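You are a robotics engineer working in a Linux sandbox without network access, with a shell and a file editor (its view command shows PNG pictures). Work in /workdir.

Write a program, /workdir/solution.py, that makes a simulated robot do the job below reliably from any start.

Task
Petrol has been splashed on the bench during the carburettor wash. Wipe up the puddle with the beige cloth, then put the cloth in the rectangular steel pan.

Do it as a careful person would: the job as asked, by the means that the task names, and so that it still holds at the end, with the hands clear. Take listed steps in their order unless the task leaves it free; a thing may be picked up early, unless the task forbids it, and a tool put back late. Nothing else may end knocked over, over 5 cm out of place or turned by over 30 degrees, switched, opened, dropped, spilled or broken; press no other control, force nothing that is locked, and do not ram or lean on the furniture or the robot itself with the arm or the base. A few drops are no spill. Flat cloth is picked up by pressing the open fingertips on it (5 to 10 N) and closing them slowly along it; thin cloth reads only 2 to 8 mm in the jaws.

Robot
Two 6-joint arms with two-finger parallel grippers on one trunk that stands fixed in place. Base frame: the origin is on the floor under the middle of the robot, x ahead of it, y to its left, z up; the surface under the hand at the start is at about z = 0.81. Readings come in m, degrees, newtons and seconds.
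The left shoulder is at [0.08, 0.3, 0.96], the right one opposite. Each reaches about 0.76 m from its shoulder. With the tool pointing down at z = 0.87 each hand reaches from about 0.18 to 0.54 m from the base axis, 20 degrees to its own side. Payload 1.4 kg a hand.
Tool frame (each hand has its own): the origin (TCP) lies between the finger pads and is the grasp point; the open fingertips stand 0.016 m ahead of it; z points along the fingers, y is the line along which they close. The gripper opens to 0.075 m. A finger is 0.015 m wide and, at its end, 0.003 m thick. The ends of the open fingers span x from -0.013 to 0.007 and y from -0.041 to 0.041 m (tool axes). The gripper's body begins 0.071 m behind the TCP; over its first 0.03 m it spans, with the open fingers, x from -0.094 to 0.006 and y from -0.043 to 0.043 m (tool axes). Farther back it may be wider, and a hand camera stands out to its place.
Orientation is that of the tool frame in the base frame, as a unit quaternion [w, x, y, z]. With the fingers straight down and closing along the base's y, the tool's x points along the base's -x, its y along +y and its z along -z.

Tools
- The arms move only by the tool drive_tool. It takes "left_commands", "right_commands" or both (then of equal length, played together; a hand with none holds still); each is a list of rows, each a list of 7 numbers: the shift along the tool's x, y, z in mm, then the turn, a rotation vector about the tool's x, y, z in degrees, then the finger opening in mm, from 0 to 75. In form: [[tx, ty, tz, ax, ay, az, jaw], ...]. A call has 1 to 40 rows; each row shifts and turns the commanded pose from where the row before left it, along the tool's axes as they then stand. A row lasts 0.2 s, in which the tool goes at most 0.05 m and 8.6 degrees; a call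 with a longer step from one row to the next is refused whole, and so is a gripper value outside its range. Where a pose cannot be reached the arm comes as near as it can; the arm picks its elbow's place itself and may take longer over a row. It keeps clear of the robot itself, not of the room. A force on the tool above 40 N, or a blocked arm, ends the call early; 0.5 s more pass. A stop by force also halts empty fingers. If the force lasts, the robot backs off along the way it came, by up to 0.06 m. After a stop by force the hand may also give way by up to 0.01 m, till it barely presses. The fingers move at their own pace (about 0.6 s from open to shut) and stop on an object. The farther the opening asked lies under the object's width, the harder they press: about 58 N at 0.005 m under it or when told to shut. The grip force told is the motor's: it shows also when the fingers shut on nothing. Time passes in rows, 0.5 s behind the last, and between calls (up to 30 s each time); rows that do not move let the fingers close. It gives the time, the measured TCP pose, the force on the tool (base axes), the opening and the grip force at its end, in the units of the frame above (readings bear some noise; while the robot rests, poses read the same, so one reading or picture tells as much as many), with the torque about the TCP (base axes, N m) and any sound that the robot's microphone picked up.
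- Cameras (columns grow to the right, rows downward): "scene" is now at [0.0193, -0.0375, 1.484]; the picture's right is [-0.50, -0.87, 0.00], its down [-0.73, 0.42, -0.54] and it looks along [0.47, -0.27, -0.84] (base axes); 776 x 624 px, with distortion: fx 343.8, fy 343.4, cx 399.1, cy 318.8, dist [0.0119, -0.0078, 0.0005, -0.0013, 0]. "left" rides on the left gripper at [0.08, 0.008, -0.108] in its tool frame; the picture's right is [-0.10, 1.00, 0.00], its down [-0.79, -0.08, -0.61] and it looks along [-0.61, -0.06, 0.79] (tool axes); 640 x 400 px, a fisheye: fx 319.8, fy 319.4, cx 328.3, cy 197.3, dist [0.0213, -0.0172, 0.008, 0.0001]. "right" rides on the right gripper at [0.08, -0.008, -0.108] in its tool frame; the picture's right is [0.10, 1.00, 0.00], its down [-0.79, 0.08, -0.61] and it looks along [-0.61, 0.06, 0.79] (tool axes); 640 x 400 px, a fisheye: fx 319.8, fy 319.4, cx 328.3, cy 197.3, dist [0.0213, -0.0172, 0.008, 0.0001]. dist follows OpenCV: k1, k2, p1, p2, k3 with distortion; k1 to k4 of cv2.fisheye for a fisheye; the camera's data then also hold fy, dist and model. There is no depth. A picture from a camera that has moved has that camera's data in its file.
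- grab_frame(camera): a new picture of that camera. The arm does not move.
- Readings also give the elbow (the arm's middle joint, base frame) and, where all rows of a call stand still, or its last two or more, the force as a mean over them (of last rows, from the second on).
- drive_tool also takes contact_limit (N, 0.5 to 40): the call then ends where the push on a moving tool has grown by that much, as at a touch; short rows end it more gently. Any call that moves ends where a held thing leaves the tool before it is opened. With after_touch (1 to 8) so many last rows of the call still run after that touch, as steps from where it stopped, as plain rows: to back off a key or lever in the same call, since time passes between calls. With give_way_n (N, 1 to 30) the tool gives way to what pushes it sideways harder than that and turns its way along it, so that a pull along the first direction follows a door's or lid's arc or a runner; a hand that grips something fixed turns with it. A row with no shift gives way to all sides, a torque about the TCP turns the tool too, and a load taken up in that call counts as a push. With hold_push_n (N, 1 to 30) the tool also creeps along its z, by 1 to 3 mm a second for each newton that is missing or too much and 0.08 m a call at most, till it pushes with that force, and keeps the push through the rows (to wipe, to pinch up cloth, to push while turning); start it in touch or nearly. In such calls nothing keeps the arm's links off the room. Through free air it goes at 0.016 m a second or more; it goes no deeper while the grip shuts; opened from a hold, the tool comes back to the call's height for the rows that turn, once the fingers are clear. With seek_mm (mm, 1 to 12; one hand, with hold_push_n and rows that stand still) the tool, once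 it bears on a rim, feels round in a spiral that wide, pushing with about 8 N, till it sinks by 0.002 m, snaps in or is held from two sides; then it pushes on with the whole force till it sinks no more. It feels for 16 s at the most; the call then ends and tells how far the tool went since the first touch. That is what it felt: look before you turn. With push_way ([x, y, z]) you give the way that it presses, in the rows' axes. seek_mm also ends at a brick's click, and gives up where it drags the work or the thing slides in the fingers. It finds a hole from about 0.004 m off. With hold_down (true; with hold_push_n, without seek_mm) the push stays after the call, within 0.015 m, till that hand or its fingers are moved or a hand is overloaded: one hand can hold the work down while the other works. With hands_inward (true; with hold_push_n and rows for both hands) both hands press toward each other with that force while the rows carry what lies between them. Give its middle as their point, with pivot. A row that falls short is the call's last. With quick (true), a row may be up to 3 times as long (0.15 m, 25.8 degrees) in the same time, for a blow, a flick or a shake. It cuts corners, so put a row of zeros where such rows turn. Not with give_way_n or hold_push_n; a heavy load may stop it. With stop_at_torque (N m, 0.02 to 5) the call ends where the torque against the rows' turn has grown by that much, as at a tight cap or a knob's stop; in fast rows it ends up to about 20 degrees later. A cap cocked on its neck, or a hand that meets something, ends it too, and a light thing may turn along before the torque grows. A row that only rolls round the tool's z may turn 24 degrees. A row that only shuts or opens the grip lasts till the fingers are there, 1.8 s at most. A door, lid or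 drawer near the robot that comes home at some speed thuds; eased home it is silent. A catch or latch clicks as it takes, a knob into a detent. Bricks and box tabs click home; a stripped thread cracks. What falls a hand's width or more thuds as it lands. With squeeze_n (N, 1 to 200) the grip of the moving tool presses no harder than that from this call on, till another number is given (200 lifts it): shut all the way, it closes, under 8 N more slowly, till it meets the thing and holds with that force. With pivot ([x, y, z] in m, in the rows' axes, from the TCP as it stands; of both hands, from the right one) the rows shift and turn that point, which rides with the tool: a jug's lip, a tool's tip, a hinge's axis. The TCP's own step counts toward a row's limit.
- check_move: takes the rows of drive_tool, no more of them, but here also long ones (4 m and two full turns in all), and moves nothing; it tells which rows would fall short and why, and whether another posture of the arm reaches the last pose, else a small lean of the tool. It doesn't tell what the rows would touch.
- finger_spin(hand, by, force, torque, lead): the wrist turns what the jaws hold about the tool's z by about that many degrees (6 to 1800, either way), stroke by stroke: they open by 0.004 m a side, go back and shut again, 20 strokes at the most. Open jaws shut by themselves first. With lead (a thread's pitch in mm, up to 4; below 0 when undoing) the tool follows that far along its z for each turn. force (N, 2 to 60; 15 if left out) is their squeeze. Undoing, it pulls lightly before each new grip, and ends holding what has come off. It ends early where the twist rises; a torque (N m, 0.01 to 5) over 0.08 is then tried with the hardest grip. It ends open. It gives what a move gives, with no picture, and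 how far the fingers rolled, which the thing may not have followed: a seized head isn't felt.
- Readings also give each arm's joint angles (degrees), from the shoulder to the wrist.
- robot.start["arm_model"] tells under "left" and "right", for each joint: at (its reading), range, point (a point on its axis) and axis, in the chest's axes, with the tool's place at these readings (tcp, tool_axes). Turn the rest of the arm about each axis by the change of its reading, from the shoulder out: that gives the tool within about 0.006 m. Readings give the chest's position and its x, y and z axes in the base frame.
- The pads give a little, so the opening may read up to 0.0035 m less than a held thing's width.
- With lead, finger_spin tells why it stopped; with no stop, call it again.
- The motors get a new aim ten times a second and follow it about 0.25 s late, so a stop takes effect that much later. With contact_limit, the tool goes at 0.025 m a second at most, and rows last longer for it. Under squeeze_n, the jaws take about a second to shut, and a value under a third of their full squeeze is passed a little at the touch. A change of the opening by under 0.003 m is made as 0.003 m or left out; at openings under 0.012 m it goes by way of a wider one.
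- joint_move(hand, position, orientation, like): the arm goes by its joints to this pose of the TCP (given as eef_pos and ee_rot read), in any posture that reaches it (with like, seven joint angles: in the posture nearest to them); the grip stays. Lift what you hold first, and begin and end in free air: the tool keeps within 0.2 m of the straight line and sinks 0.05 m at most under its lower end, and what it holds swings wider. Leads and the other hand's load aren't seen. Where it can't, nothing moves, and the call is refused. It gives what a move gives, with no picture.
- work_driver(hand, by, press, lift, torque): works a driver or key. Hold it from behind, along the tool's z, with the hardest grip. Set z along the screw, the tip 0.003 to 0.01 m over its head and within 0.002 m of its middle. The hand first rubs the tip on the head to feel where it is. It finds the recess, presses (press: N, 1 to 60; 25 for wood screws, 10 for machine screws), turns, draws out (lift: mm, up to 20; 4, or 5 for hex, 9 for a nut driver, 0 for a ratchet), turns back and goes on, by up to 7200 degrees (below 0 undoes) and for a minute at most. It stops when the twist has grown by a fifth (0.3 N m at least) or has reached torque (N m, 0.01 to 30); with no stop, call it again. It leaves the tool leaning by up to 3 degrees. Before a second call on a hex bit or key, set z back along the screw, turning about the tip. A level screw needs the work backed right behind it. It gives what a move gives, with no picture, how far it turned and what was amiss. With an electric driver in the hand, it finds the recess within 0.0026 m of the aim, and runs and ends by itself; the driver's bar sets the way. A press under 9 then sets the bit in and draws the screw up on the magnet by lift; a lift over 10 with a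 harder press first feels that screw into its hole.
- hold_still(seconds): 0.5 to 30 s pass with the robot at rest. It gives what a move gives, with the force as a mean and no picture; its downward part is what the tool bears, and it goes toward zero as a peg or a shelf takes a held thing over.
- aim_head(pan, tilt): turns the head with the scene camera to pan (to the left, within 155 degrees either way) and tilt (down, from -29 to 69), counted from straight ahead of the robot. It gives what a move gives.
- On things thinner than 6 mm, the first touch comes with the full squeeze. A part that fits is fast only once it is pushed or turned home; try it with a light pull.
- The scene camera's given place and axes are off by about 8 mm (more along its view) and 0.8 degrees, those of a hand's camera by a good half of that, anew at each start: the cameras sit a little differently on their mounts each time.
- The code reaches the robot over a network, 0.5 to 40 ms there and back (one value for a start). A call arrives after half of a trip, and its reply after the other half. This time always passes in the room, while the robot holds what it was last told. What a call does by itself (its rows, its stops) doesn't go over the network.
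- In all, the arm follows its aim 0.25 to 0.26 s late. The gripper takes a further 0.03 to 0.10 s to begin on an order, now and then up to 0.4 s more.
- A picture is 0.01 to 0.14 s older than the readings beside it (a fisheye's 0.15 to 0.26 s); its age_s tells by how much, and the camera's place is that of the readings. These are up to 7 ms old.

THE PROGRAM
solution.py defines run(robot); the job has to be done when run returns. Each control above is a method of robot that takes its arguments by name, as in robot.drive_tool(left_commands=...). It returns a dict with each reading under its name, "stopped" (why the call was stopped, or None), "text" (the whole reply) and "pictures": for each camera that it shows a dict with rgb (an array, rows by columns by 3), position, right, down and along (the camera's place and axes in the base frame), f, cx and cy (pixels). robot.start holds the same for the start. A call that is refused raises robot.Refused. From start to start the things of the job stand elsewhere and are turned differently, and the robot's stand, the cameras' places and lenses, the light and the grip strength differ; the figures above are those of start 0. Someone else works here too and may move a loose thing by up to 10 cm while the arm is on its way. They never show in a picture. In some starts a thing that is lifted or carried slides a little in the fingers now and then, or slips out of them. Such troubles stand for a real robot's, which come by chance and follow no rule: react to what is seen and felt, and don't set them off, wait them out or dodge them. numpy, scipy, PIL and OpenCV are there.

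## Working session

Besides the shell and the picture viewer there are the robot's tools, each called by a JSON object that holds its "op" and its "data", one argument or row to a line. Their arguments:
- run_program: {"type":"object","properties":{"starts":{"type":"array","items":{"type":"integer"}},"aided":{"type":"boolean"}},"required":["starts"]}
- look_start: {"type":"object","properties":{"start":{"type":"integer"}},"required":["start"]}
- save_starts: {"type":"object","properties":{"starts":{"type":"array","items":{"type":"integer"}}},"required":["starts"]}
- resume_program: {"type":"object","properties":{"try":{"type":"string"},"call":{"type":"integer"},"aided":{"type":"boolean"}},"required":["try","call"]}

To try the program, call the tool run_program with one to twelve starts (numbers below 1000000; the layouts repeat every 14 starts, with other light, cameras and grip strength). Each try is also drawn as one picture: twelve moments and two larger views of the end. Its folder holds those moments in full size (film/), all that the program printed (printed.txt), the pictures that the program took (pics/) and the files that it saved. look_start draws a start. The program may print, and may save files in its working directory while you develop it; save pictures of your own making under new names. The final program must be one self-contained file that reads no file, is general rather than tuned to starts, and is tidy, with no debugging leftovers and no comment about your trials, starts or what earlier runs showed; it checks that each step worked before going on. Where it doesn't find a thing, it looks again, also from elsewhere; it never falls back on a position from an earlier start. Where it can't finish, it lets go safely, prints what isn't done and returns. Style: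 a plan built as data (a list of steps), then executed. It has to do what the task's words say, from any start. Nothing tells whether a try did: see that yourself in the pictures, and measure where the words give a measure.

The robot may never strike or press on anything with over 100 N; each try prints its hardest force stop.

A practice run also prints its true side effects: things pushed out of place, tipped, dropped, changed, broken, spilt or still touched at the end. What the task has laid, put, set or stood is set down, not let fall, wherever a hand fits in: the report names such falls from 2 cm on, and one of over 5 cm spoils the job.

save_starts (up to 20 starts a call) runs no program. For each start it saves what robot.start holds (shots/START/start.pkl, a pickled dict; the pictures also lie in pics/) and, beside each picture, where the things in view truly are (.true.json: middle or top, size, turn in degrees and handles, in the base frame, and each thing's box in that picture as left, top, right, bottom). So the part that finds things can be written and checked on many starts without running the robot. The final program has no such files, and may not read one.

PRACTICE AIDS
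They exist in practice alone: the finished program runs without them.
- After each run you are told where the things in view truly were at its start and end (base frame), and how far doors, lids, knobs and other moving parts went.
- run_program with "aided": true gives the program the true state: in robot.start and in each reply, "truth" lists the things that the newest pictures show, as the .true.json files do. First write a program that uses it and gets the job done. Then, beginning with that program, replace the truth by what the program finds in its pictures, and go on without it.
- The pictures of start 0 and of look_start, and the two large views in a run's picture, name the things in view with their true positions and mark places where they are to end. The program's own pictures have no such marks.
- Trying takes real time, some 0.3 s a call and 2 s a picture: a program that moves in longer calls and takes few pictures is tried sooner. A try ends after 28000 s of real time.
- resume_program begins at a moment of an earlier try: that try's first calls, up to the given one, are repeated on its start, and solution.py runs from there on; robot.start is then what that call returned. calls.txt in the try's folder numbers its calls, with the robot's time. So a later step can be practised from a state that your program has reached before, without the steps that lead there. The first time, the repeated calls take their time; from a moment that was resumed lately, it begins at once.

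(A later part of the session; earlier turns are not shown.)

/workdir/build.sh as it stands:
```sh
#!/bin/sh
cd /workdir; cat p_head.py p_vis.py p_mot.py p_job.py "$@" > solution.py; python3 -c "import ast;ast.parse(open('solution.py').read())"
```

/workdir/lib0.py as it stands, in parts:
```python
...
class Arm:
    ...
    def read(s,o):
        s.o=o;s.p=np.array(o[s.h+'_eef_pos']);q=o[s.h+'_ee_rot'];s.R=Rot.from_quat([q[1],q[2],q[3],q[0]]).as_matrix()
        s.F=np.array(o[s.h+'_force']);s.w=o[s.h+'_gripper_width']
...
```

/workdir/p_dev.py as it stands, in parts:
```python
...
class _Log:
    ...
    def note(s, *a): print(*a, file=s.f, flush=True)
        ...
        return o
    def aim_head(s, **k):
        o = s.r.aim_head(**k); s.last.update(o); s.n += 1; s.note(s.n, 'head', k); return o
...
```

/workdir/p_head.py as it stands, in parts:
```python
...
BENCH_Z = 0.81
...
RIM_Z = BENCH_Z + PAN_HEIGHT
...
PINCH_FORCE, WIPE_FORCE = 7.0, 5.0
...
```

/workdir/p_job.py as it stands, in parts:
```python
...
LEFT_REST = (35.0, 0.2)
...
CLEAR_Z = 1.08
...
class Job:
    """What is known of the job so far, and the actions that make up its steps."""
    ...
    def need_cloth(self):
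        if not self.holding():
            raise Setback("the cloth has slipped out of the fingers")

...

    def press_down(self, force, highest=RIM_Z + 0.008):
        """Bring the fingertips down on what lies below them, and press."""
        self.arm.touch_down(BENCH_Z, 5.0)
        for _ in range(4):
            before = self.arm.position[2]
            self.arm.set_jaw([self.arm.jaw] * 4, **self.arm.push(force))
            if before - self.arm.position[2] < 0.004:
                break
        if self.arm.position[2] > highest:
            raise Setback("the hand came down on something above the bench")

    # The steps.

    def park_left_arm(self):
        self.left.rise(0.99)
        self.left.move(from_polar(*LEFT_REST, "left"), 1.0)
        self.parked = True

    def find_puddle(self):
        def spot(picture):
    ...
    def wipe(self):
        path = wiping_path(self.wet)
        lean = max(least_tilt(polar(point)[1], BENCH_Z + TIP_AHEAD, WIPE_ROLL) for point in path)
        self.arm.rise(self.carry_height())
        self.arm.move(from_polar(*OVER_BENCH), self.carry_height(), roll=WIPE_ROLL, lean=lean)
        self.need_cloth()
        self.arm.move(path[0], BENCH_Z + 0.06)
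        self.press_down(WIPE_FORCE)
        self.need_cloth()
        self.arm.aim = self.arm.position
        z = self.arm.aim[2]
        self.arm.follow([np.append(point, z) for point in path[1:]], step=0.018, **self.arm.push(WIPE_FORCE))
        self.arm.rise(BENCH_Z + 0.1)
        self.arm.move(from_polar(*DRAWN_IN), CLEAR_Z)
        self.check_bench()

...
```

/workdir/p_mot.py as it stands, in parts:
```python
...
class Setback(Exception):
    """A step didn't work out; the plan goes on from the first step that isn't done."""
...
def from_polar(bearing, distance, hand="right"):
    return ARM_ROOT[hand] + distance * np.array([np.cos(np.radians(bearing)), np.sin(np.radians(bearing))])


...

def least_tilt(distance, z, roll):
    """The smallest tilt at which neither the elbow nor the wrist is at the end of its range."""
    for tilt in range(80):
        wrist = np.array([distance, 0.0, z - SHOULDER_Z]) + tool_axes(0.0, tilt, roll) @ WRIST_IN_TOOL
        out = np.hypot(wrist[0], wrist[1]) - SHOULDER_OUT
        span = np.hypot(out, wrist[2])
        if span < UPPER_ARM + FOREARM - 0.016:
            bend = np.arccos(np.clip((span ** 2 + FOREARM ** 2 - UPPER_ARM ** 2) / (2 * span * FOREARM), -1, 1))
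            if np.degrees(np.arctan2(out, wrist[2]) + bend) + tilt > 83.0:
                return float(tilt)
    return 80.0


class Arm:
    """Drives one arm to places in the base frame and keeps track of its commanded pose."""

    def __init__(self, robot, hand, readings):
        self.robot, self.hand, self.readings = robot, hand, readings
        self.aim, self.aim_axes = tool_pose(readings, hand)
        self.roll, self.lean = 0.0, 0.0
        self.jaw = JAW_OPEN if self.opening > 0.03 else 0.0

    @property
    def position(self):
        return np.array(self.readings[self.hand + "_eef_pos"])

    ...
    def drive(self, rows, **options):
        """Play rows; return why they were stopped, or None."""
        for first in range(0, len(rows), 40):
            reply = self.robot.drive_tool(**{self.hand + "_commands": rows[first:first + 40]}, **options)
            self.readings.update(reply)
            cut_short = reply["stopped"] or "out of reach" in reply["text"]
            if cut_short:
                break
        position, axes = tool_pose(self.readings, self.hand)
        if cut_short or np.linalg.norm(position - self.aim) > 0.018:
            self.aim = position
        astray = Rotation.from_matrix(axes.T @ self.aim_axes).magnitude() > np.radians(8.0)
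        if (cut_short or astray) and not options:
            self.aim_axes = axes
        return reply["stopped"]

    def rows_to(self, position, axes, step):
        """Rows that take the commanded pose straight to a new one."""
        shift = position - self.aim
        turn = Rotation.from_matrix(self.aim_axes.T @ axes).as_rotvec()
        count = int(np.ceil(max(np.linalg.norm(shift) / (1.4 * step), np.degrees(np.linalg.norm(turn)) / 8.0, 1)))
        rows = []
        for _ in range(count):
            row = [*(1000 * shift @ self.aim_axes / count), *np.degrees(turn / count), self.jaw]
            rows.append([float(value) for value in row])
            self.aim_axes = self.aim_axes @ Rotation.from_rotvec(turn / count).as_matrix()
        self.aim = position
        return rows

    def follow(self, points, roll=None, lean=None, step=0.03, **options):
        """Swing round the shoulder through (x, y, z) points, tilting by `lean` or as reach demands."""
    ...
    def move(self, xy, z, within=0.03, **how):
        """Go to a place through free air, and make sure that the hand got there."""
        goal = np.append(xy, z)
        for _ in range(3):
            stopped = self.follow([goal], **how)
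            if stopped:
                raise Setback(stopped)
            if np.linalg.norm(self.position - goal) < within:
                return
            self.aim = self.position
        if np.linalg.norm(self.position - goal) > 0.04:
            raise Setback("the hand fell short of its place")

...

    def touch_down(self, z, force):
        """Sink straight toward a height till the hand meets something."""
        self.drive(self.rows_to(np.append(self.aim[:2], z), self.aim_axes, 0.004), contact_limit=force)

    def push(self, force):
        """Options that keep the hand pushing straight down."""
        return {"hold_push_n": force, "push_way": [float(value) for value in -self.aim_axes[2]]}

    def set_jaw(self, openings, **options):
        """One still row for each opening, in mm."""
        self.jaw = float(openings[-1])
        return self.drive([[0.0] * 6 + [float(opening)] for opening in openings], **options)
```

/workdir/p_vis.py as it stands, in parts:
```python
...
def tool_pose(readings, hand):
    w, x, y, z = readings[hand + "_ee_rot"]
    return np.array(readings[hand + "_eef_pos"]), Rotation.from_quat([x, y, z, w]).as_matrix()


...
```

```bash
cd /workdir && cp p_mot.py p_mot_old.py && cp p_job.py p_job_old.py && python3 - <<'E'
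import re
s = open('p_mot.py').read()
s = s.replace('''        self.aim, self.aim_axes = tool_pose(readings, hand)
        self.roll, self.lean = 0.0, 0.0
''', '''        self.aim, self.aim_axes = tool_pose(readings, hand)
        self.adrift = False  # whether a stop or a push has shifted the commanded pose
        self.roll, self.lean = 0.0, 0.0
''')
old = s[s.index("        position, axes = tool_pose(self.readings, self.hand)\n"):s.index("    def rows_to")]
new = '''        if cut_short or options:
            self.aim, self.adrift = self.position, True
        return reply["stopped"]

    def anchor(self):
        """In free air, command the present pose outright, so that the commanded pose is known again."""
        self.aim, self.aim_axes = tool_pose(self.readings, self.hand)
        try:
            self.readings.update(self.robot.joint_move(
                hand=self.hand, position=self.aim.tolist(), orientation=list(self.readings[self.hand + "_ee_rot"]),
                like=list(self.readings[self.hand + "_joint angles"])))
            self.adrift = False
        except self.robot.Refused as why:
            print(f"going on from the measured pose: {why}")

'''
s = s.replace(old, new)
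old = s[s.index("        goal = np.append(xy, z)\n"):s.index("    def touch_down")]
new = '''        goal = target = np.append(xy, z)
        for _ in range(3):
            if self.adrift:
                self.anchor()
            stopped = self.follow([target], **how)
            if stopped:
                raise Setback(stopped)
            miss = goal - self.position
            if np.linalg.norm(miss) < within:
                return
            if not self.adrift:
                target = target + 0.6 * miss
        if np.linalg.norm(miss) > 0.04:
            raise Setback("the hand fell short of its place")

    def rise(self, z):
        """Lift straight up to a height, taking back any push first."""
        if self.adrift and self.position[2] < RIM_Z + 0.08:
            self.follow([self.aim + [0.0, 0.0, 0.09]], step=0.015)
        if self.position[2] < z - 0.03:
            self.move(self.position[:2], z)

'''
s = s.replace(old, new)
s = s.replace("+ tilt > 83.0", "+ tilt > 90.0")
open('p_mot.py','w').write(s)
print(s[s.index('def least_tilt'):s.index('class Arm')])
d = open('p_dev.py').read()
d = d.replace("    def aim_head(s", '''    def joint_move(s, **k):
        t = _tm.time(); s.n += 1; h = k['hand']
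        try: o = s.r.joint_move(**k)
        except s.r.Refused as e: s.note(s.n, 'joint_move refused', e); raise
        s.last.update(o); pp, ax = tool_pose(o, h); w, x, y, z = k['orientation']; A = Rotation.from_quat([x, y, z, w]).as_matrix()
        s.note(f"{s.n} dp={((pp-k['position'])*1000).round().astype(int).tolist()} da={np.degrees(Rotation.from_matrix(A.T@ax).as_rotvec()).round().astype(int).tolist()} t={o['time']} JOINT_MOVE p={o[h+'_eef_pos']} F={o[h+'_force']} w={o[h+'_gripper_width']} q={o[h+'_joint angles']} {o['stopped'] or ''} ({_tm.time()-t:.0f}s)")
        extra = [l for l in o['text'].split('\\n') if not l.startswith(('left_', 'right_', 'time', 'chest', 'head', 'stopped in row', 'left joints', 'right joints'))]
        if extra: s.note('    ', extra)
        return o
    def aim_head(s''')
open('p_dev.py','w').write(d)
E
python3 - <<'E'
import pickle,glob
s=pickle.load(open(glob.glob('/workdir/shots/*/start.pkl')[0],'rb'))
for j in s['arm_model']['right']['joints'] if 'joints' in s['arm_model']['right'] else s['arm_model']['right'].items(): print(j)
E
```

```text
def least_tilt(distance, z, roll):
    """The smallest tilt at which neither the elbow nor the wrist is at the end of its range."""
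    for tilt in range(80):
        wrist = np.array([distance, 0.0, z - SHOULDER_Z]) + tool_axes(0.0, tilt, roll) @ WRIST_IN_TOOL
        out = np.hypot(wrist[0], wrist[1]) - SHOULDER_OUT
        span = np.hypot(out, wrist[2])
        if span < UPPER_ARM + FOREARM - 0.016:
            bend = np.arccos(np.clip((span ** 2 + FOREARM ** 2 - UPPER_ARM ** 2) / (2 * span * FOREARM), -1, 1))
            if np.degrees(np.arctan2(out, wrist[2]) + bend) + tilt > 90.0:
                return float(tilt)
    return 80.0



('at', [0.22, 26.81, 0.0, 93.31, 59.86, 90.59, -0.2])
('range', [[-148.0, 173.0], [-88.0, 118.0], [0.0, 0.0], [2.0, 175.0], [-88.0, 88.0], [2.0, 178.0], [-118.0, 118.0]])
('point', [[0.06, -0.3, -0.0409], [0.08, -0.2999, 0.0], [0.08, -0.2999, 0.0], [0.1991, -0.2994, 0.2356], [0.4411, -0.2985, 0.1646], [0.4806, -0.2984, 0.0906], [0.4411, -0.2989, 0.0553]])
('axis', [[0.0, 0.0, 1.0], [-0.0038, 1.0, 0.0], [0.0, 0.0, 0.0], [-0.0038, 1.0, 0.0], [-0.0038, 1.0, 0.0], [-1.0, -0.0038, -0.0002], [0.0003, -0.0104, -0.9999]])
('slides', [False, False, False, False, False, False, False])
('tcp', [0.3972, -0.3006, -0.0757])
('tool_axes', [[-1.0, -0.0072, -0.0002], [-0.0072, 0.9999, -0.0104], [0.0003, -0.0104, -0.9999]])
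```

```bash
cd /workdir && python3 - <<'E'
s = open('p_job.py').read()
old = s[s.index("    def press_down"):s.index("    # The steps.")]
new = '''    def press_down(self, force, highest):
        """Bring the fingertips down on what lies below them, and press till they sink no more."""
        self.arm.touch_down(BENCH_Z, 5.0)
        for _ in range(8):
            before = self.arm.position[2]
            self.arm.set_jaw([self.arm.jaw] * 6, **self.arm.push(force))
            if before - self.arm.position[2] < 0.006:
                break
        if self.arm.position[2] > highest:
            raise Setback("the hand came down on something above the bench")

'''
s = s.replace(old, new)
s = s.replace('''        self.press_down(WIPE_FORCE)
        self.need_cloth()
        self.arm.aim = self.arm.position
''', '''        self.press_down(WIPE_FORCE, RIM_Z + 0.025)
        self.need_cloth()
''')
open('p_job.py','w').write(s)
E
cat > p_t.py <<'E'


def _run(robot):
    job = Job(robot); arm = job.arm
    for k, (b, d, roll, lean) in enumerate([(60, 0.45, 0, 0), (55, 0.5, 90, 30), (65, 0.42, -45, 8)]):
        arm.rise(CLEAR_Z)
        p = from_polar(b - 20, d)
        job.left.rise(0.99); job.left.move(from_polar(*LEFT_REST, "left"), 1.0)
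        arm.move(p, CLEAR_Z, roll=roll, lean=lean)
        arm.move(p, BENCH_Z + 0.1, within=0.012)
        job.press_down(5.0, 0.9)
        arm.rise(CLEAR_Z)
        arm.move(from_polar(0, 0.4), 1.15)
        arm.move(from_polar(10, 0.45), 0.97)
E
./build.sh p_dev.py p_t.py
```

```text
(no output)
```

{"op": "run_program", "data": {
  "starts": [11]
}}

```text
start 11: the program ran to its end; ended at 76 s after 39 calls; force stops 0; side effects: white rag was laid on the spill, not wiped over it; picture: runs/011_start11/film.png
truly, at the start (base frame, m): microfibre cloth middle [0.441, -0.171, 0.813], its own corners [[0.254, -0.026, 0.816], [0.296, -0.347, 0.813], [0.617, -0.31, 0.817], [0.575, 0.01, 0.813]], 100% lying open; steel drain pan middle [0.371, -0.503, 0.84], turned 16.0 degrees; vice screw bar middle [0.367, 0.385, 0.856], turned to 0.0 degrees (shut 0.0, open 200.0); vice jaw middle [0.442, 0.385, 0.88], slid to 0.0 (shut 0.0, open 0.08); water jug middle [0.649, -0.52, 0.915], turned 110.0 degrees; yellow fuse tub middle [0.819, -0.3, 0.835], turned -90.0 degrees
truly, at the end (base frame, m): microfibre cloth middle [0.445, -0.162, 0.813], its own corners [[0.264, -0.011, 0.816], [0.294, -0.332, 0.813], [0.616, -0.307, 0.817], [0.583, 0.014, 0.813]], 100% lying open; steel drain pan middle [0.371, -0.503, 0.84], turned 16.0 degrees; vice screw bar middle [0.367, 0.385, 0.856], turned to 0.0 degrees (shut 0.0, open 200.0); vice jaw middle [0.442, 0.385, 0.88], slid to 0.0 (shut 0.0, open 0.08); water jug middle [0.649, -0.52, 0.915], turned 110.0 degrees; yellow fuse tub middle [0.819, -0.3, 0.835], turned -90.0 degrees
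truly, parts that move: vice screw bar turns from 0 (shut) to 200 (open) degrees: 0 at the start, 0 to 0 on the way, 0 at the end; vice jaw slides from 0 (shut) to 80 (open) mm: 0 at the start, 0 to 0 on the way, 0 at the end
```

```bash
cd /workdir && cut -c1-250 runs/011_start11/log.txt; cat runs/011_start11/printed.txt
```

```text
1 dp=[-3, 0, -6] da=[0, 1, 0] t=2.0 follow<move<rise r n=7  p=[0.3954, -0.2974, 1.074] F=[-2.7, -1.1, -5.1] w=0.0749 q=[0.4, 7.2, 0.0, 75.2, 76.1, 89.8, -0.1]  (2s)
2 dp=[0, 0, -3] da=[0, 1, 0] t=3.5 follow<move<rise l n=4  p=[0.3066, 0.301, 0.9867] F=[-4.3, 0.1, -2.8] w=0.0749 q=[-0.4, 2.6, 0.0, 100.2, 75.7, 89.7, -0.3]  (1s)
3 dp=[2, 1, 0] da=[0, 0, 1] t=5.3 follow<move<_run l n=6  p=[0.2259, 0.4153, 0.9997] F=[1.9, 1.6, 1.5] w=0.0749 q=[-34.5, -11.0, 0.0, 109.3, 75.8, 90.3, -0.2]  (1s)
4 dp=[-1, -3, 3] da=[0, 0, 1] t=7.9 follow<move<_run r n=10  p=[0.4042, -0.014, 1.0826] F=[-7.2, -7.5, -8.5] w=0.0749 q=[39.7, 27.2, 0.0, 48.8, 73.6, 90.1, 0.3]  (3s)
5 dp=[-1, -1, 3] da=[0, 0, 0] t=9.7 follow<move<_run r n=6  p=[0.4033, -0.0119, 0.9132] F=[-9.3, -9.0, -3.2] w=0.0749 q=[39.9, 47.6, 0.0, 51.9, 74.4, 89.8, 0.0]  (1s)
6 dp=[1, 0, 107] da=[0, -1, 0] t=10.7 touch_down<press_down<_run r n=18 {'contact_limit': 5.0} p=[0.4055, -0.0107, 0.9167] F=[-5.0, -4.6, -1.4] w=0.0749 q=[39.8, 47.5, 0.0, 51.2, 74.5, 89.7, 0.0] stopped in row 2 (right hand): the force on the tool c
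7 dp=[-1, 0, -19] da=[0, 0, 0] t=12.5 set_jaw<press_down<_run r n=6 {'hold_push_n': 5.0} p=[0.4049, -0.0107, 0.8978] F=[1.6, 0.7, 1.3] w=0.0749 q=[39.9, 48.0, 0.0, 54.6, 71.2, 89.8, 0.0]  (2s)
8 dp=[0, 0, -19] da=[0, 0, 0] t=14.2 set_jaw<press_down<_run r n=6 {'hold_push_n': 5.0} p=[0.4047, -0.0105, 0.8787] F=[3.2, 2.1, 0.9] w=0.0749 q=[39.9, 48.3, 0.0, 58.5, 67.3, 89.8, 0.0]  (2s)
9 dp=[1, 1, -16] da=[0, 0, 0] t=16.0 set_jaw<press_down<_run r n=6 {'hold_push_n': 5.0} p=[0.4053, -0.0097, 0.8625] F=[2.3, 2.1, 2.0] w=0.0749 q=[39.9, 48.6, 0.0, 61.6, 63.6, 89.8, 0.1]  (2s)
10 dp=[1, 1, -14] da=[0, -1, 0] t=17.7 set_jaw<press_down<_run r n=6 {'hold_push_n': 5.0} p=[0.4059, -0.009, 0.8484] F=[0.8, -0.4, 1.9] w=0.0749 q=[40.0, 48.9, 0.0, 64.4, 60.1, 89.8, 0.1]  (2s)
11 dp=[1, 0, -14] da=[0, -1, 0] t=19.4 set_jaw<press_down<_run r n=6 {'hold_push_n': 5.0} p=[0.4066, -0.0086, 0.834] F=[1.4, 1.1, 4.4] w=0.0749 q=[40.0, 49.6, 0.0, 66.3, 57.2, 89.8, 0.2]  (6s)
12 dp=[0, 0, -1] da=[0, -1, 0] t=21.2 set_jaw<press_down<_run r n=6 {'hold_push_n': 5.0} p=[0.4066, -0.0084, 0.833] F=[4.8, 3.2, 7.1] w=0.0749 q=[40.0, 49.7, 0.0, 66.4, 57.0, 90.0, 0.2]  (12s)
13 dp=[-3, -2, -22] da=[0, 1, 0] t=22.9 follow<rise<_run r n=6  p=[0.4041, -0.0109, 0.9013] F=[-2.7, -2.7, -2.0] w=0.0749 q=[40.0, 46.2, 0.0, 56.9, 69.7, 90.0, 0.0]  (8s)
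14 dp=[1, 0, 0] da=[0, 0, 0] t=23.7 JOINT_MOVE p=[0.4046, -0.0113, 0.901] F=[1.3, 1.0, 0.3] w=0.0749 q=[40.0, 46.3, 0.0, 57.0, 69.6, 90.0, 0.0]  (1s)
15 dp=[2, -1, -4] da=[0, 1, 0] t=25.5 follow<move<rise r n=6  p=[0.4063, -0.0116, 1.0759] F=[5.9, 4.5, 3.3] w=0.0749 q=[39.9, 30.4, 0.0, 44.8, 76.5, 90.3, 0.0]  (2s)
16 dp=[1, 1, -4] da=[0, 1, -1] t=28.3 follow<move<_run r n=11  p=[0.4607, -0.2987, 1.146] F=[0.6, 0.5, -0.5] w=0.0749 q=[0.3, 14.6, 0.0, 53.2, 75.1, 90.1, -0.4]  (3s)
17 dp=[0, -1, 4] da=[0, -1, 0] t=30.2 follow<move<_run r n=7  p=[0.5033, -0.2233, 0.9737] F=[-13.1, -1.9, -4.7] w=0.0749 q=[9.8, 39.9, 0.0, 51.3, 75.1, 90.0, 0.2]  (2s)
18 dp=[0, -1, -9] da=[0, 2, 0] t=31.6 follow<move<rise r n=4  p=[0.5032, -0.2242, 1.0712] F=[1.1, -0.2, -1.9] w=0.0749 q=[9.8, 29.5, 0.0, 47.5, 74.9, 90.2, 0.0]  (1s)
19 dp=[2, 1, 0] da=[0, 0, 1] t=32.4 follow<move<_run l n=1  p=[0.2258, 0.4153, 0.9996] F=[-0.4, 0.6, -0.3] w=0.0749 q=[-34.5, -11.0, 0.0, 109.3, 75.8, 90.4, -0.2]  (1s)
20 dp=[3, -2, -7] da=[1, 0, 0] t=36.0 follow<move<_run r n=15  p=[0.4721, -0.0155, 1.0729] F=[10.2, 5.3, 5.7] w=0.0749 q=[28.7, 30.3, 0.0, 51.2, 69.7, 87.2, 84.5]  (3s)
21 dp=[2, 0, 9] da=[-1, 0, 0] t=37.7 follow<move<_run r n=6  p=[0.4713, -0.0131, 0.9195] F=[-0.3, -0.4, 2.7] w=0.0749 q=[29.0, 26.6, 0.0, 93.3, 29.3, 87.3, 84.9]  (2s)
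22 dp=[8, 6, 55] da=[-3, 0, 0] t=41.3 touch_down<press_down<_run r n=18 {'contact_limit': 5.0} p=[0.4771, -0.0077, 0.8647] F=[1.1, 0.9, 1.0] w=0.0749 q=[29.0, 31.6, 0.0, 100.2, 15.3, 86.6, 85.0] stopped in row 14 (right hand): the force on the tool c
23 dp=[4, 2, -1] da=[-4, 0, 0] t=43.1 set_jaw<press_down<_run r n=6 {'hold_push_n': 5.0} p=[0.4808, -0.0055, 0.8641] F=[-0.8, 0.0, 4.7] w=0.0749 q=[29.0, 31.8, 0.0, 100.9, 12.9, 86.6, 85.0]  (14s)
24 dp=[-11, -5, -27] da=[-1, 0, 0] t=44.9 follow<rise<_run r n=6  p=[0.4702, -0.0109, 0.9267] F=[4.7, 1.8, -1.9] w=0.0749 q=[29.0, 26.0, 0.0, 92.9, 29.9, 86.5, 84.9]  (6s)
25 dp=[0, 0, -1] da=[0, 0, 0] t=45.6 JOINT_MOVE p=[0.4699, -0.011, 0.9256] F=[0.7, 0.6, -0.7] w=0.0749 q=[29.0, 26.1, 0.0, 92.9, 29.8, 86.4, 84.9]  (1s)
26 dp=[0, -1, 1] da=[0, 0, 0] t=47.4 follow<move<rise r n=6  p=[0.4706, -0.0118, 1.081] F=[-9.3, -5.9, -6.9] w=0.0749 q=[29.0, 29.5, 0.0, 51.3, 68.8, 86.7, 84.6]  (1s)
27 dp=[1, 1, -5] da=[1, 0, 0] t=49.9 follow<move<_run r n=10  p=[0.4611, -0.2995, 1.1454] F=[-4.6, 1.1, -7.3] w=0.0749 q=[-7.8, 9.5, 0.0, 63.0, 76.4, 86.0, 82.9]  (3s)
28 dp=[1, 0, 6] da=[-1, 0, 0] t=51.9 follow<move<_run r n=7  p=[0.5037, -0.2222, 0.9758] F=[0.2, -1.5, 2.0] w=0.0749 q=[3.1, 13.3, 0.0, 98.3, 37.9, 86.6, 84.1]  (2s)
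29 dp=[-1, -1, 2] da=[-1, 0, 0] t=53.2 follow<move<rise r n=4  p=[0.5025, -0.2227, 1.0819] F=[-7.9, -1.0, -5.9] w=0.0749 q=[3.0, 15.2, 0.0, 71.5, 63.0, 86.6, 84.0]  (1s)
30 dp=[2, 1, 0] da=[0, 0, 1] t=54.0 follow<move<_run l n=1  p=[0.2258, 0.4153, 0.9996] F=[-0.6, -0.3, 0.2] w=0.0749 q=[-34.5, -11.0, 0.0, 109.3, 75.8, 90.4, -0.2]  (1s)
31 dp=[1, 1, -5] da=[-1, 0, 0] t=59.1 follow<move<_run r n=23  p=[0.3577, -0.0024, 1.0752] F=[-1.4, -2.4, -4.2] w=0.0749 q=[49.5, 22.9, 0.0, 56.5, 76.5, 91.7, -40.4]  (5s)
32 dp=[0, 2, 5] da=[0, 0, 0] t=60.9 follow<move<_run r n=6  p=[0.3567, -0.001, 0.9153] F=[0.9, 0.8, 2.5] w=0.0749 q=[49.4, 33.6, 0.0, 75.2, 62.7, 90.7, -40.7]  (2s)
33 dp=[0, 4, 29] da=[0, -1, 0] t=65.0 touch_down<press_down<_run r n=18 {'contact_limit': 5.0} p=[0.3567, 0.001, 0.8394] F=[-0.1, 0.3, 1.5] w=0.0749 q=[49.5, 37.7, 0.0, 86.3, 47.3, 90.6, -40.6] stopped in row 16 (right hand): the force on the tool ch
34 dp=[0, 0, -2] da=[1, -1, 0] t=66.8 set_jaw<press_down<_run r n=6 {'hold_push_n': 5.0} p=[0.3568, 0.0014, 0.837] F=[0.8, 0.6, 5.5] w=0.0749 q=[49.5, 37.8, 0.0, 86.7, 46.6, 90.6, -40.5]  (17s)
35 dp=[-2, -3, -20] da=[0, 0, 0] t=68.5 follow<rise<_run r n=6  p=[0.3553, -0.0013, 0.9067] F=[-3.0, -2.9, -3.0] w=0.0749 q=[49.5, 34.2, 0.0, 76.3, 61.7, 90.6, -41.0]  (8s)
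36 dp=[0, 0, 0] da=[0, 0, 0] t=69.3 JOINT_MOVE p=[0.3554, -0.001, 0.9062] F=[0.8, 1.2, 0.7] w=0.0749 q=[49.5, 34.2, 0.0, 76.3, 61.5, 90.6, -41.0]  (1s)
37 dp=[1, -2, -7] da=[-1, 1, 0] t=71.0 follow<move<rise r n=6  p=[0.3562, -0.0032, 1.0732] F=[-2.8, -4.0, -5.1] w=0.0749 q=[49.7, 22.3, 0.0, 57.9, 75.9, 91.8, -41.0]  (2s)
38 dp=[1, 1, -4] da=[-1, 0, -1] t=73.8 follow<move<_run r n=11  p=[0.4612, -0.2993, 1.1459] F=[7.0, 1.7, 7.3] w=0.0749 q=[5.4, 13.5, 0.0, 55.6, 75.8, 92.8, -41.1]  (4s)
39 dp=[-1, -2, 5] da=[1, 0, 0] t=75.7 follow<move<_run r n=7  p=[0.5022, -0.2243, 0.9753] F=[1.6, -0.4, 1.5] w=0.0749 q=[13.8, 37.2, 0.0, 56.0, 74.1, 91.0, -40.9]  (2s)
```

```bash
cd /workdir && rm p_t.py && ./build.sh p_dev.py
```

```text
(no output)
```

{"op": "run_program", "data": {
  "starts": [42,43,44,45,46,47,48,49]
}}

```text
start 42: the program ran to its end; ended at 80 s after 39 calls; force stops 0; side effects: none; picture: runs/012_start42/film.png
truly, at the start (base frame, m): microfibre cloth middle [0.441, -0.171, 0.813], its own corners [[0.254, -0.026, 0.816], [0.296, -0.347, 0.813], [0.617, -0.31, 0.817], [0.575, 0.01, 0.813]], 100% lying open; steel drain pan middle [0.379, -0.521, 0.84], turned -61.0 degrees; vice screw bar middle [0.367, 0.385, 0.856], turned to 0.0 degrees (shut 0.0, open 200.0); vice jaw middle [0.442, 0.385, 0.88], slid to 0.0 (shut 0.0, open 0.08); water jug middle [0.699, -0.52, 0.915], turned 110.0 degrees
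truly, at the end (base frame, m): microfibre cloth middle [0.343, -0.518, 0.838], its own corners [[0.309, -0.514, 0.818], [0.296, -0.511, 0.82], [0.347, -0.579, 0.817], [0.385, -0.581, 0.823]], 21% lying open; steel drain pan middle [0.379, -0.521, 0.84], turned -61.0 degrees; vice screw bar middle [0.367, 0.385, 0.856], turned to 0.0 degrees (shut 0.0, open 200.0); vice jaw middle [0.442, 0.385, 0.88], slid to 0.0 (shut 0.0, open 0.08)
truly, parts that move: vice screw bar turns from 0 (shut) to 200 (open) degrees: 0 at the start, 0 to 0 on the way, 0 at the end; vice jaw slides from 0 (shut) to 80 (open) mm: 0 at the start, 0 to 0 on the way, 0 at the end; choke lever turns from 0 (shut) to 60 (open) degrees: 0 at the start, 0 to 0 on the way, 0 at the end
Done: the puddle is wiped up and the cloth lies in the pan.

start 43: the program ran to its end; ended at 81 s after 40 calls; force stops 0; side effects: none; picture: runs/012_start43/film.png
truly, at the start (base frame, m): microfibre cloth middle [0.441, -0.171, 0.813], its own corners [[0.254, -0.026, 0.816], [0.296, -0.347, 0.813], [0.617, -0.31, 0.817], [0.575, 0.01, 0.813]], 100% lying open; steel drain pan middle [0.368, -0.529, 0.84], turned 127.0 degrees; vice screw bar middle [0.367, 0.385, 0.856], turned to 0.0 degrees (shut 0.0, open 200.0); vice jaw middle [0.442, 0.385, 0.88], slid to 0.0 (shut 0.0, open 0.08); water jug middle [0.685, -0.52, 0.915], turned 110.0 degrees
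truly, at the end (base frame, m): microfibre cloth middle [0.377, -0.487, 0.839], its own corners [[0.302, -0.524, 0.824], [0.305, -0.496, 0.82], [0.409, -0.539, 0.819], [0.485, -0.574, 0.822]], 21% lying open; steel drain pan middle [0.368, -0.529, 0.84], turned 127.0 degrees; vice screw bar middle [0.367, 0.385, 0.856], turned to 0.0 degrees (shut 0.0, open 200.0); vice jaw middle [0.442, 0.385, 0.88], slid to 0.0 (shut 0.0, open 0.08)
truly, parts that move: vice screw bar turns from 0 (shut) to 200 (open) degrees: 0 at the start, 0 to 0 on the way, 0 at the end; vice jaw slides from 0 (shut) to 80 (open) mm: 0 at the start, 0 to 0 on the way, 0 at the end; choke lever turns from 0 (shut) to 60 (open) degrees: 0 at the start, 0 to 0 on the way, 0 at the end
Done: the puddle is wiped up and the cloth lies in the pan.

start 44: the program ran to its end; ended at 82 s after 40 calls; force stops 0; side effects: none; picture: runs/012_start44/film.png
truly, at the start (base frame, m): microfibre cloth middle [0.441, -0.121, 0.813], its own corners [[0.254, 0.024, 0.816], [0.296, -0.297, 0.813], [0.617, -0.26, 0.817], [0.575, 0.06, 0.813]], 100% lying open; steel drain pan middle [0.383, -0.46, 0.84], turned 145.0 degrees; vice screw bar middle [0.367, 0.435, 0.856], turned to 0.0 degrees (shut 0.0, open 200.0); vice jaw middle [0.442, 0.435, 0.88], slid to 0.0 (shut 0.0, open 0.08); water jug middle [0.758, -0.47, 0.915], turned 110.0 degrees
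truly, at the end (base frame, m): microfibre cloth middle [0.402, -0.46, 0.839], its own corners [[0.435, -0.471, 0.817], [0.357, -0.455, 0.817], [0.451, -0.486, 0.822], [0.457, -0.492, 0.816]], 21% lying open; steel drain pan middle [0.383, -0.46, 0.84], turned 145.0 degrees; vice screw bar middle [0.367, 0.435, 0.856], turned to 0.0 degrees (shut 0.0, open 200.0); vice jaw middle [0.442, 0.435, 0.88], slid to 0.0 (shut 0.0, open 0.08)
truly, parts that move: vice screw bar turns from 0 (shut) to 200 (open) degrees: 0 at the start, 0 to 0 on the way, 0 at the end; vice jaw slides from 0 (shut) to 80 (open) mm: 0 at the start, 0 to 0 on the way, 0 at the end; choke lever turns from 0 (shut) to 60 (open) degrees: 0 at the start, 0 to 0 on the way, 0 at the end
Done: the puddle is wiped up and the cloth lies in the pan.

start 45: the program ran to its end; ended at 81 s after 39 calls; force stops 0; side effects: none; picture: runs/012_start45/film.png
truly, at the start (base frame, m): microfibre cloth middle [0.441, -0.171, 0.813], its own corners [[0.254, -0.026, 0.816], [0.296, -0.347, 0.813], [0.617, -0.31, 0.817], [0.575, 0.01, 0.813]], 100% lying open; steel drain pan middle [0.382, -0.535, 0.84], turned 178.0 degrees; vice screw bar middle [0.367, 0.385, 0.856], turned to 0.0 degrees (shut 0.0, open 200.0); vice jaw middle [0.442, 0.385, 0.88], slid to 0.0 (shut 0.0, open 0.08); water jug middle [0.744, -0.52, 0.915], turned 110.0 degrees
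truly, at the end (base frame, m): microfibre cloth middle [0.396, -0.529, 0.84], its own corners [[0.35, -0.528, 0.817], [0.336, -0.564, 0.821], [0.427, -0.506, 0.823], [0.446, -0.506, 0.816]], 20% lying open; steel drain pan middle [0.382, -0.535, 0.84], turned 178.0 degrees; vice screw bar middle [0.367, 0.385, 0.856], turned to 0.0 degrees (shut 0.0, open 200.0); vice jaw middle [0.442, 0.385, 0.88], slid to 0.0 (shut 0.0, open 0.08)
truly, parts that move: vice screw bar turns from 0 (shut) to 200 (open) degrees: 0 at the start, 0 to 0 on the way, 0 at the end; vice jaw slides from 0 (shut) to 80 (open) mm: 0 at the start, 0 to 0 on the way, 0 at the end; choke lever turns from 0 (shut) to 60 (open) degrees: 0 at the start, 0 to 0 on the way, 0 at the end
Done: the puddle is wiped up and the cloth lies in the pan.

start 46: the program ran to its end; ended at 78 s after 39 calls; force stops 0; side effects: none; picture: runs/012_start46/film.png
truly, at the start (base frame, m): microfibre cloth middle [0.441, -0.171, 0.813], its own corners [[0.254, -0.026, 0.816], [0.296, -0.347, 0.813], [0.617, -0.31, 0.817], [0.575, 0.01, 0.813]], 100% lying open; steel drain pan middle [0.293, -0.527, 0.84], turned 80.0 degrees; vice screw bar middle [0.367, 0.385, 0.856], turned to 0.0 degrees (shut 0.0, open 200.0); vice jaw middle [0.442, 0.385, 0.88], slid to 0.0 (shut 0.0, open 0.08); water jug middle [0.545, -0.52, 0.915], turned 110.0 degrees; yellow fuse tub middle [0.714, -0.3, 0.835], turned -90.0 degrees
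truly, at the end (base frame, m): microfibre cloth middle [0.292, -0.524, 0.835], its own corners [[0.303, -0.493, 0.816], [0.27, -0.52, 0.817], [0.295, -0.581, 0.816], [0.302, -0.647, 0.82]], 26% lying open; steel drain pan middle [0.293, -0.527, 0.84], turned 80.0 degrees; vice screw bar middle [0.367, 0.385, 0.856], turned to 0.0 degrees (shut 0.0, open 200.0); vice jaw middle [0.442, 0.385, 0.88], slid to 0.0 (shut 0.0, open 0.08); water jug middle [0.545, -0.52, 0.915], turned 110.0 degrees
truly, parts that move: vice screw bar turns from 0 (shut) to 200 (open) degrees: 0 at the start, 0 to 0 on the way, 0 at the end; vice jaw slides from 0 (shut) to 80 (open) mm: 0 at the start, 0 to 0 on the way, 0 at the end; choke lever turns from 0 (shut) to 60 (open) degrees: 0 at the start, 0 to 0 on the way, 0 at the end
Done: the puddle is wiped up and the cloth lies in the pan.

start 47: the program ran to its end; ended at 84 s after 40 calls; force stops 0; side effects: none; picture: runs/012_start47/film.png
truly, at the start (base frame, m): microfibre cloth middle [0.441, -0.171, 0.813], its own corners [[0.254, -0.026, 0.816], [0.296, -0.347, 0.813], [0.617, -0.31, 0.817], [0.575, 0.01, 0.813]], 100% lying open; steel drain pan middle [0.313, -0.48, 0.84], turned 0.0 degrees; vice screw bar middle [0.367, 0.385, 0.856], turned to 0.0 degrees (shut 0.0, open 200.0); vice jaw middle [0.442, 0.385, 0.88], slid to 0.0 (shut 0.0, open 0.08); water jug middle [0.553, -0.52, 0.915], turned 110.0 degrees; yellow fuse tub middle [0.723, -0.3, 0.835], turned -90.0 degrees
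truly, at the end (base frame, m): microfibre cloth middle [0.311, -0.491, 0.838], its own corners [[0.303, -0.513, 0.817], [0.26, -0.535, 0.818], [0.377, -0.513, 0.818], [0.388, -0.488, 0.818]], 21% lying open; steel drain pan middle [0.313, -0.48, 0.84], turned 0.0 degrees; vice screw bar middle [0.367, 0.385, 0.856], turned to 0.0 degrees (shut 0.0, open 200.0); vice jaw middle [0.442, 0.385, 0.88], slid to 0.0 (shut 0.0, open 0.08); water jug middle [0.553, -0.52, 0.915], turned 110.0 degrees
truly, parts that move: vice screw bar turns from 0 (shut) to 200 (open) degrees: 0 at the start, 0 to 0 on the way, 0 at the end; vice jaw slides from 0 (shut) to 80 (open) mm: 0 at the start, 0 to 0 on the way, 0 at the end; choke lever turns from 0 (shut) to 60 (open) degrees: 0 at the start, 0 to 0 on the way, 0 at the end
Done: the puddle is wiped up and the cloth lies in the pan.

start 48: the program ran to its end; ended at 81 s after 40 calls; force stops 0; side effects: none; picture: runs/012_start48/film.png
truly, at the start (base frame, m): microfibre cloth middle [0.441, -0.171, 0.813], its own corners [[0.254, -0.026, 0.816], [0.296, -0.347, 0.813], [0.617, -0.31, 0.817], [0.575, 0.01, 0.813]], 100% lying open; steel drain pan middle [0.327, -0.532, 0.84], turned 144.0 degrees; vice screw bar middle [0.367, 0.385, 0.856], turned to 0.0 degrees (shut 0.0, open 200.0); vice jaw middle [0.442, 0.385, 0.88], slid to 0.0 (shut 0.0, open 0.08); water jug middle [0.6, -0.567, 0.915], turned 110.0 degrees; yellow fuse tub middle [0.77, -0.347, 0.835], turned -90.0 degrees
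truly, at the end (base frame, m): microfibre cloth middle [0.339, -0.516, 0.836], its own corners [[0.32, -0.578, 0.817], [0.288, -0.517, 0.818], [0.369, -0.557, 0.819], [0.421, -0.564, 0.818]], 23% lying open; steel drain pan middle [0.327, -0.532, 0.84], turned 144.0 degrees; vice screw bar middle [0.367, 0.385, 0.856], turned to 0.0 degrees (shut 0.0, open 200.0); vice jaw middle [0.442, 0.385, 0.88], slid to 0.0 (shut 0.0, open 0.08)
truly, parts that move: vice screw bar turns from 0 (shut) to 200 (open) degrees: 0 at the start, 0 to 0 on the way, 0 at the end; vice jaw slides from 0 (shut) to 80 (open) mm: 0 at the start, 0 to 0 on the way, 0 at the end; choke lever turns from 0 (shut) to 60 (open) degrees: 0 at the start, 0 to 0 on the way, 0 at the end
Done: the puddle is wiped up and the cloth lies in the pan.

start 49: the program ran to its end; ended at 85 s after 40 calls; force stops 0; side effects: none; picture: runs/012_start49/film.png
truly, at the start (base frame, m): microfibre cloth middle [0.441, -0.171, 0.813], its own corners [[0.254, -0.026, 0.816], [0.296, -0.347, 0.813], [0.617, -0.31, 0.817], [0.575, 0.01, 0.813]], 100% lying open; steel drain pan middle [0.353, -0.5, 0.84], turned 9.0 degrees; vice screw bar middle [0.367, 0.385, 0.856], turned to 0.0 degrees (shut 0.0, open 200.0); vice jaw middle [0.442, 0.385, 0.88], slid to 0.0 (shut 0.0, open 0.08); water jug middle [0.6, -0.568, 0.915], turned 110.0 degrees; yellow fuse tub middle [0.77, -0.349, 0.835], turned -90.0 degrees
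truly, at the end (base frame, m): microfibre cloth middle [0.364, -0.506, 0.845], its own corners [[0.33, -0.499, 0.816], [0.284, -0.501, 0.818], [0.429, -0.497, 0.818], [0.446, -0.47, 0.818]], 17% lying open; steel drain pan middle [0.353, -0.5, 0.84], turned 9.0 degrees; vice screw bar middle [0.367, 0.385, 0.856], turned to 0.0 degrees (shut 0.0, open 200.0); vice jaw middle [0.442, 0.385, 0.88], slid to 0.0 (shut 0.0, open 0.08)
truly, parts that move: vice screw bar turns from 0 (shut) to 200 (open) degrees: 0 at the start, 0 to 0 on the way, 0 at the end; vice jaw slides from 0 (shut) to 80 (open) mm: 0 at the start, 0 to 0 on the way, 0 at the end; choke lever turns from 0 (shut) to 60 (open) degrees: 0 at the start, 0 to 0 on the way, 0 at the end
Done: the puddle is wiped up and the cloth lies in the pan.
```

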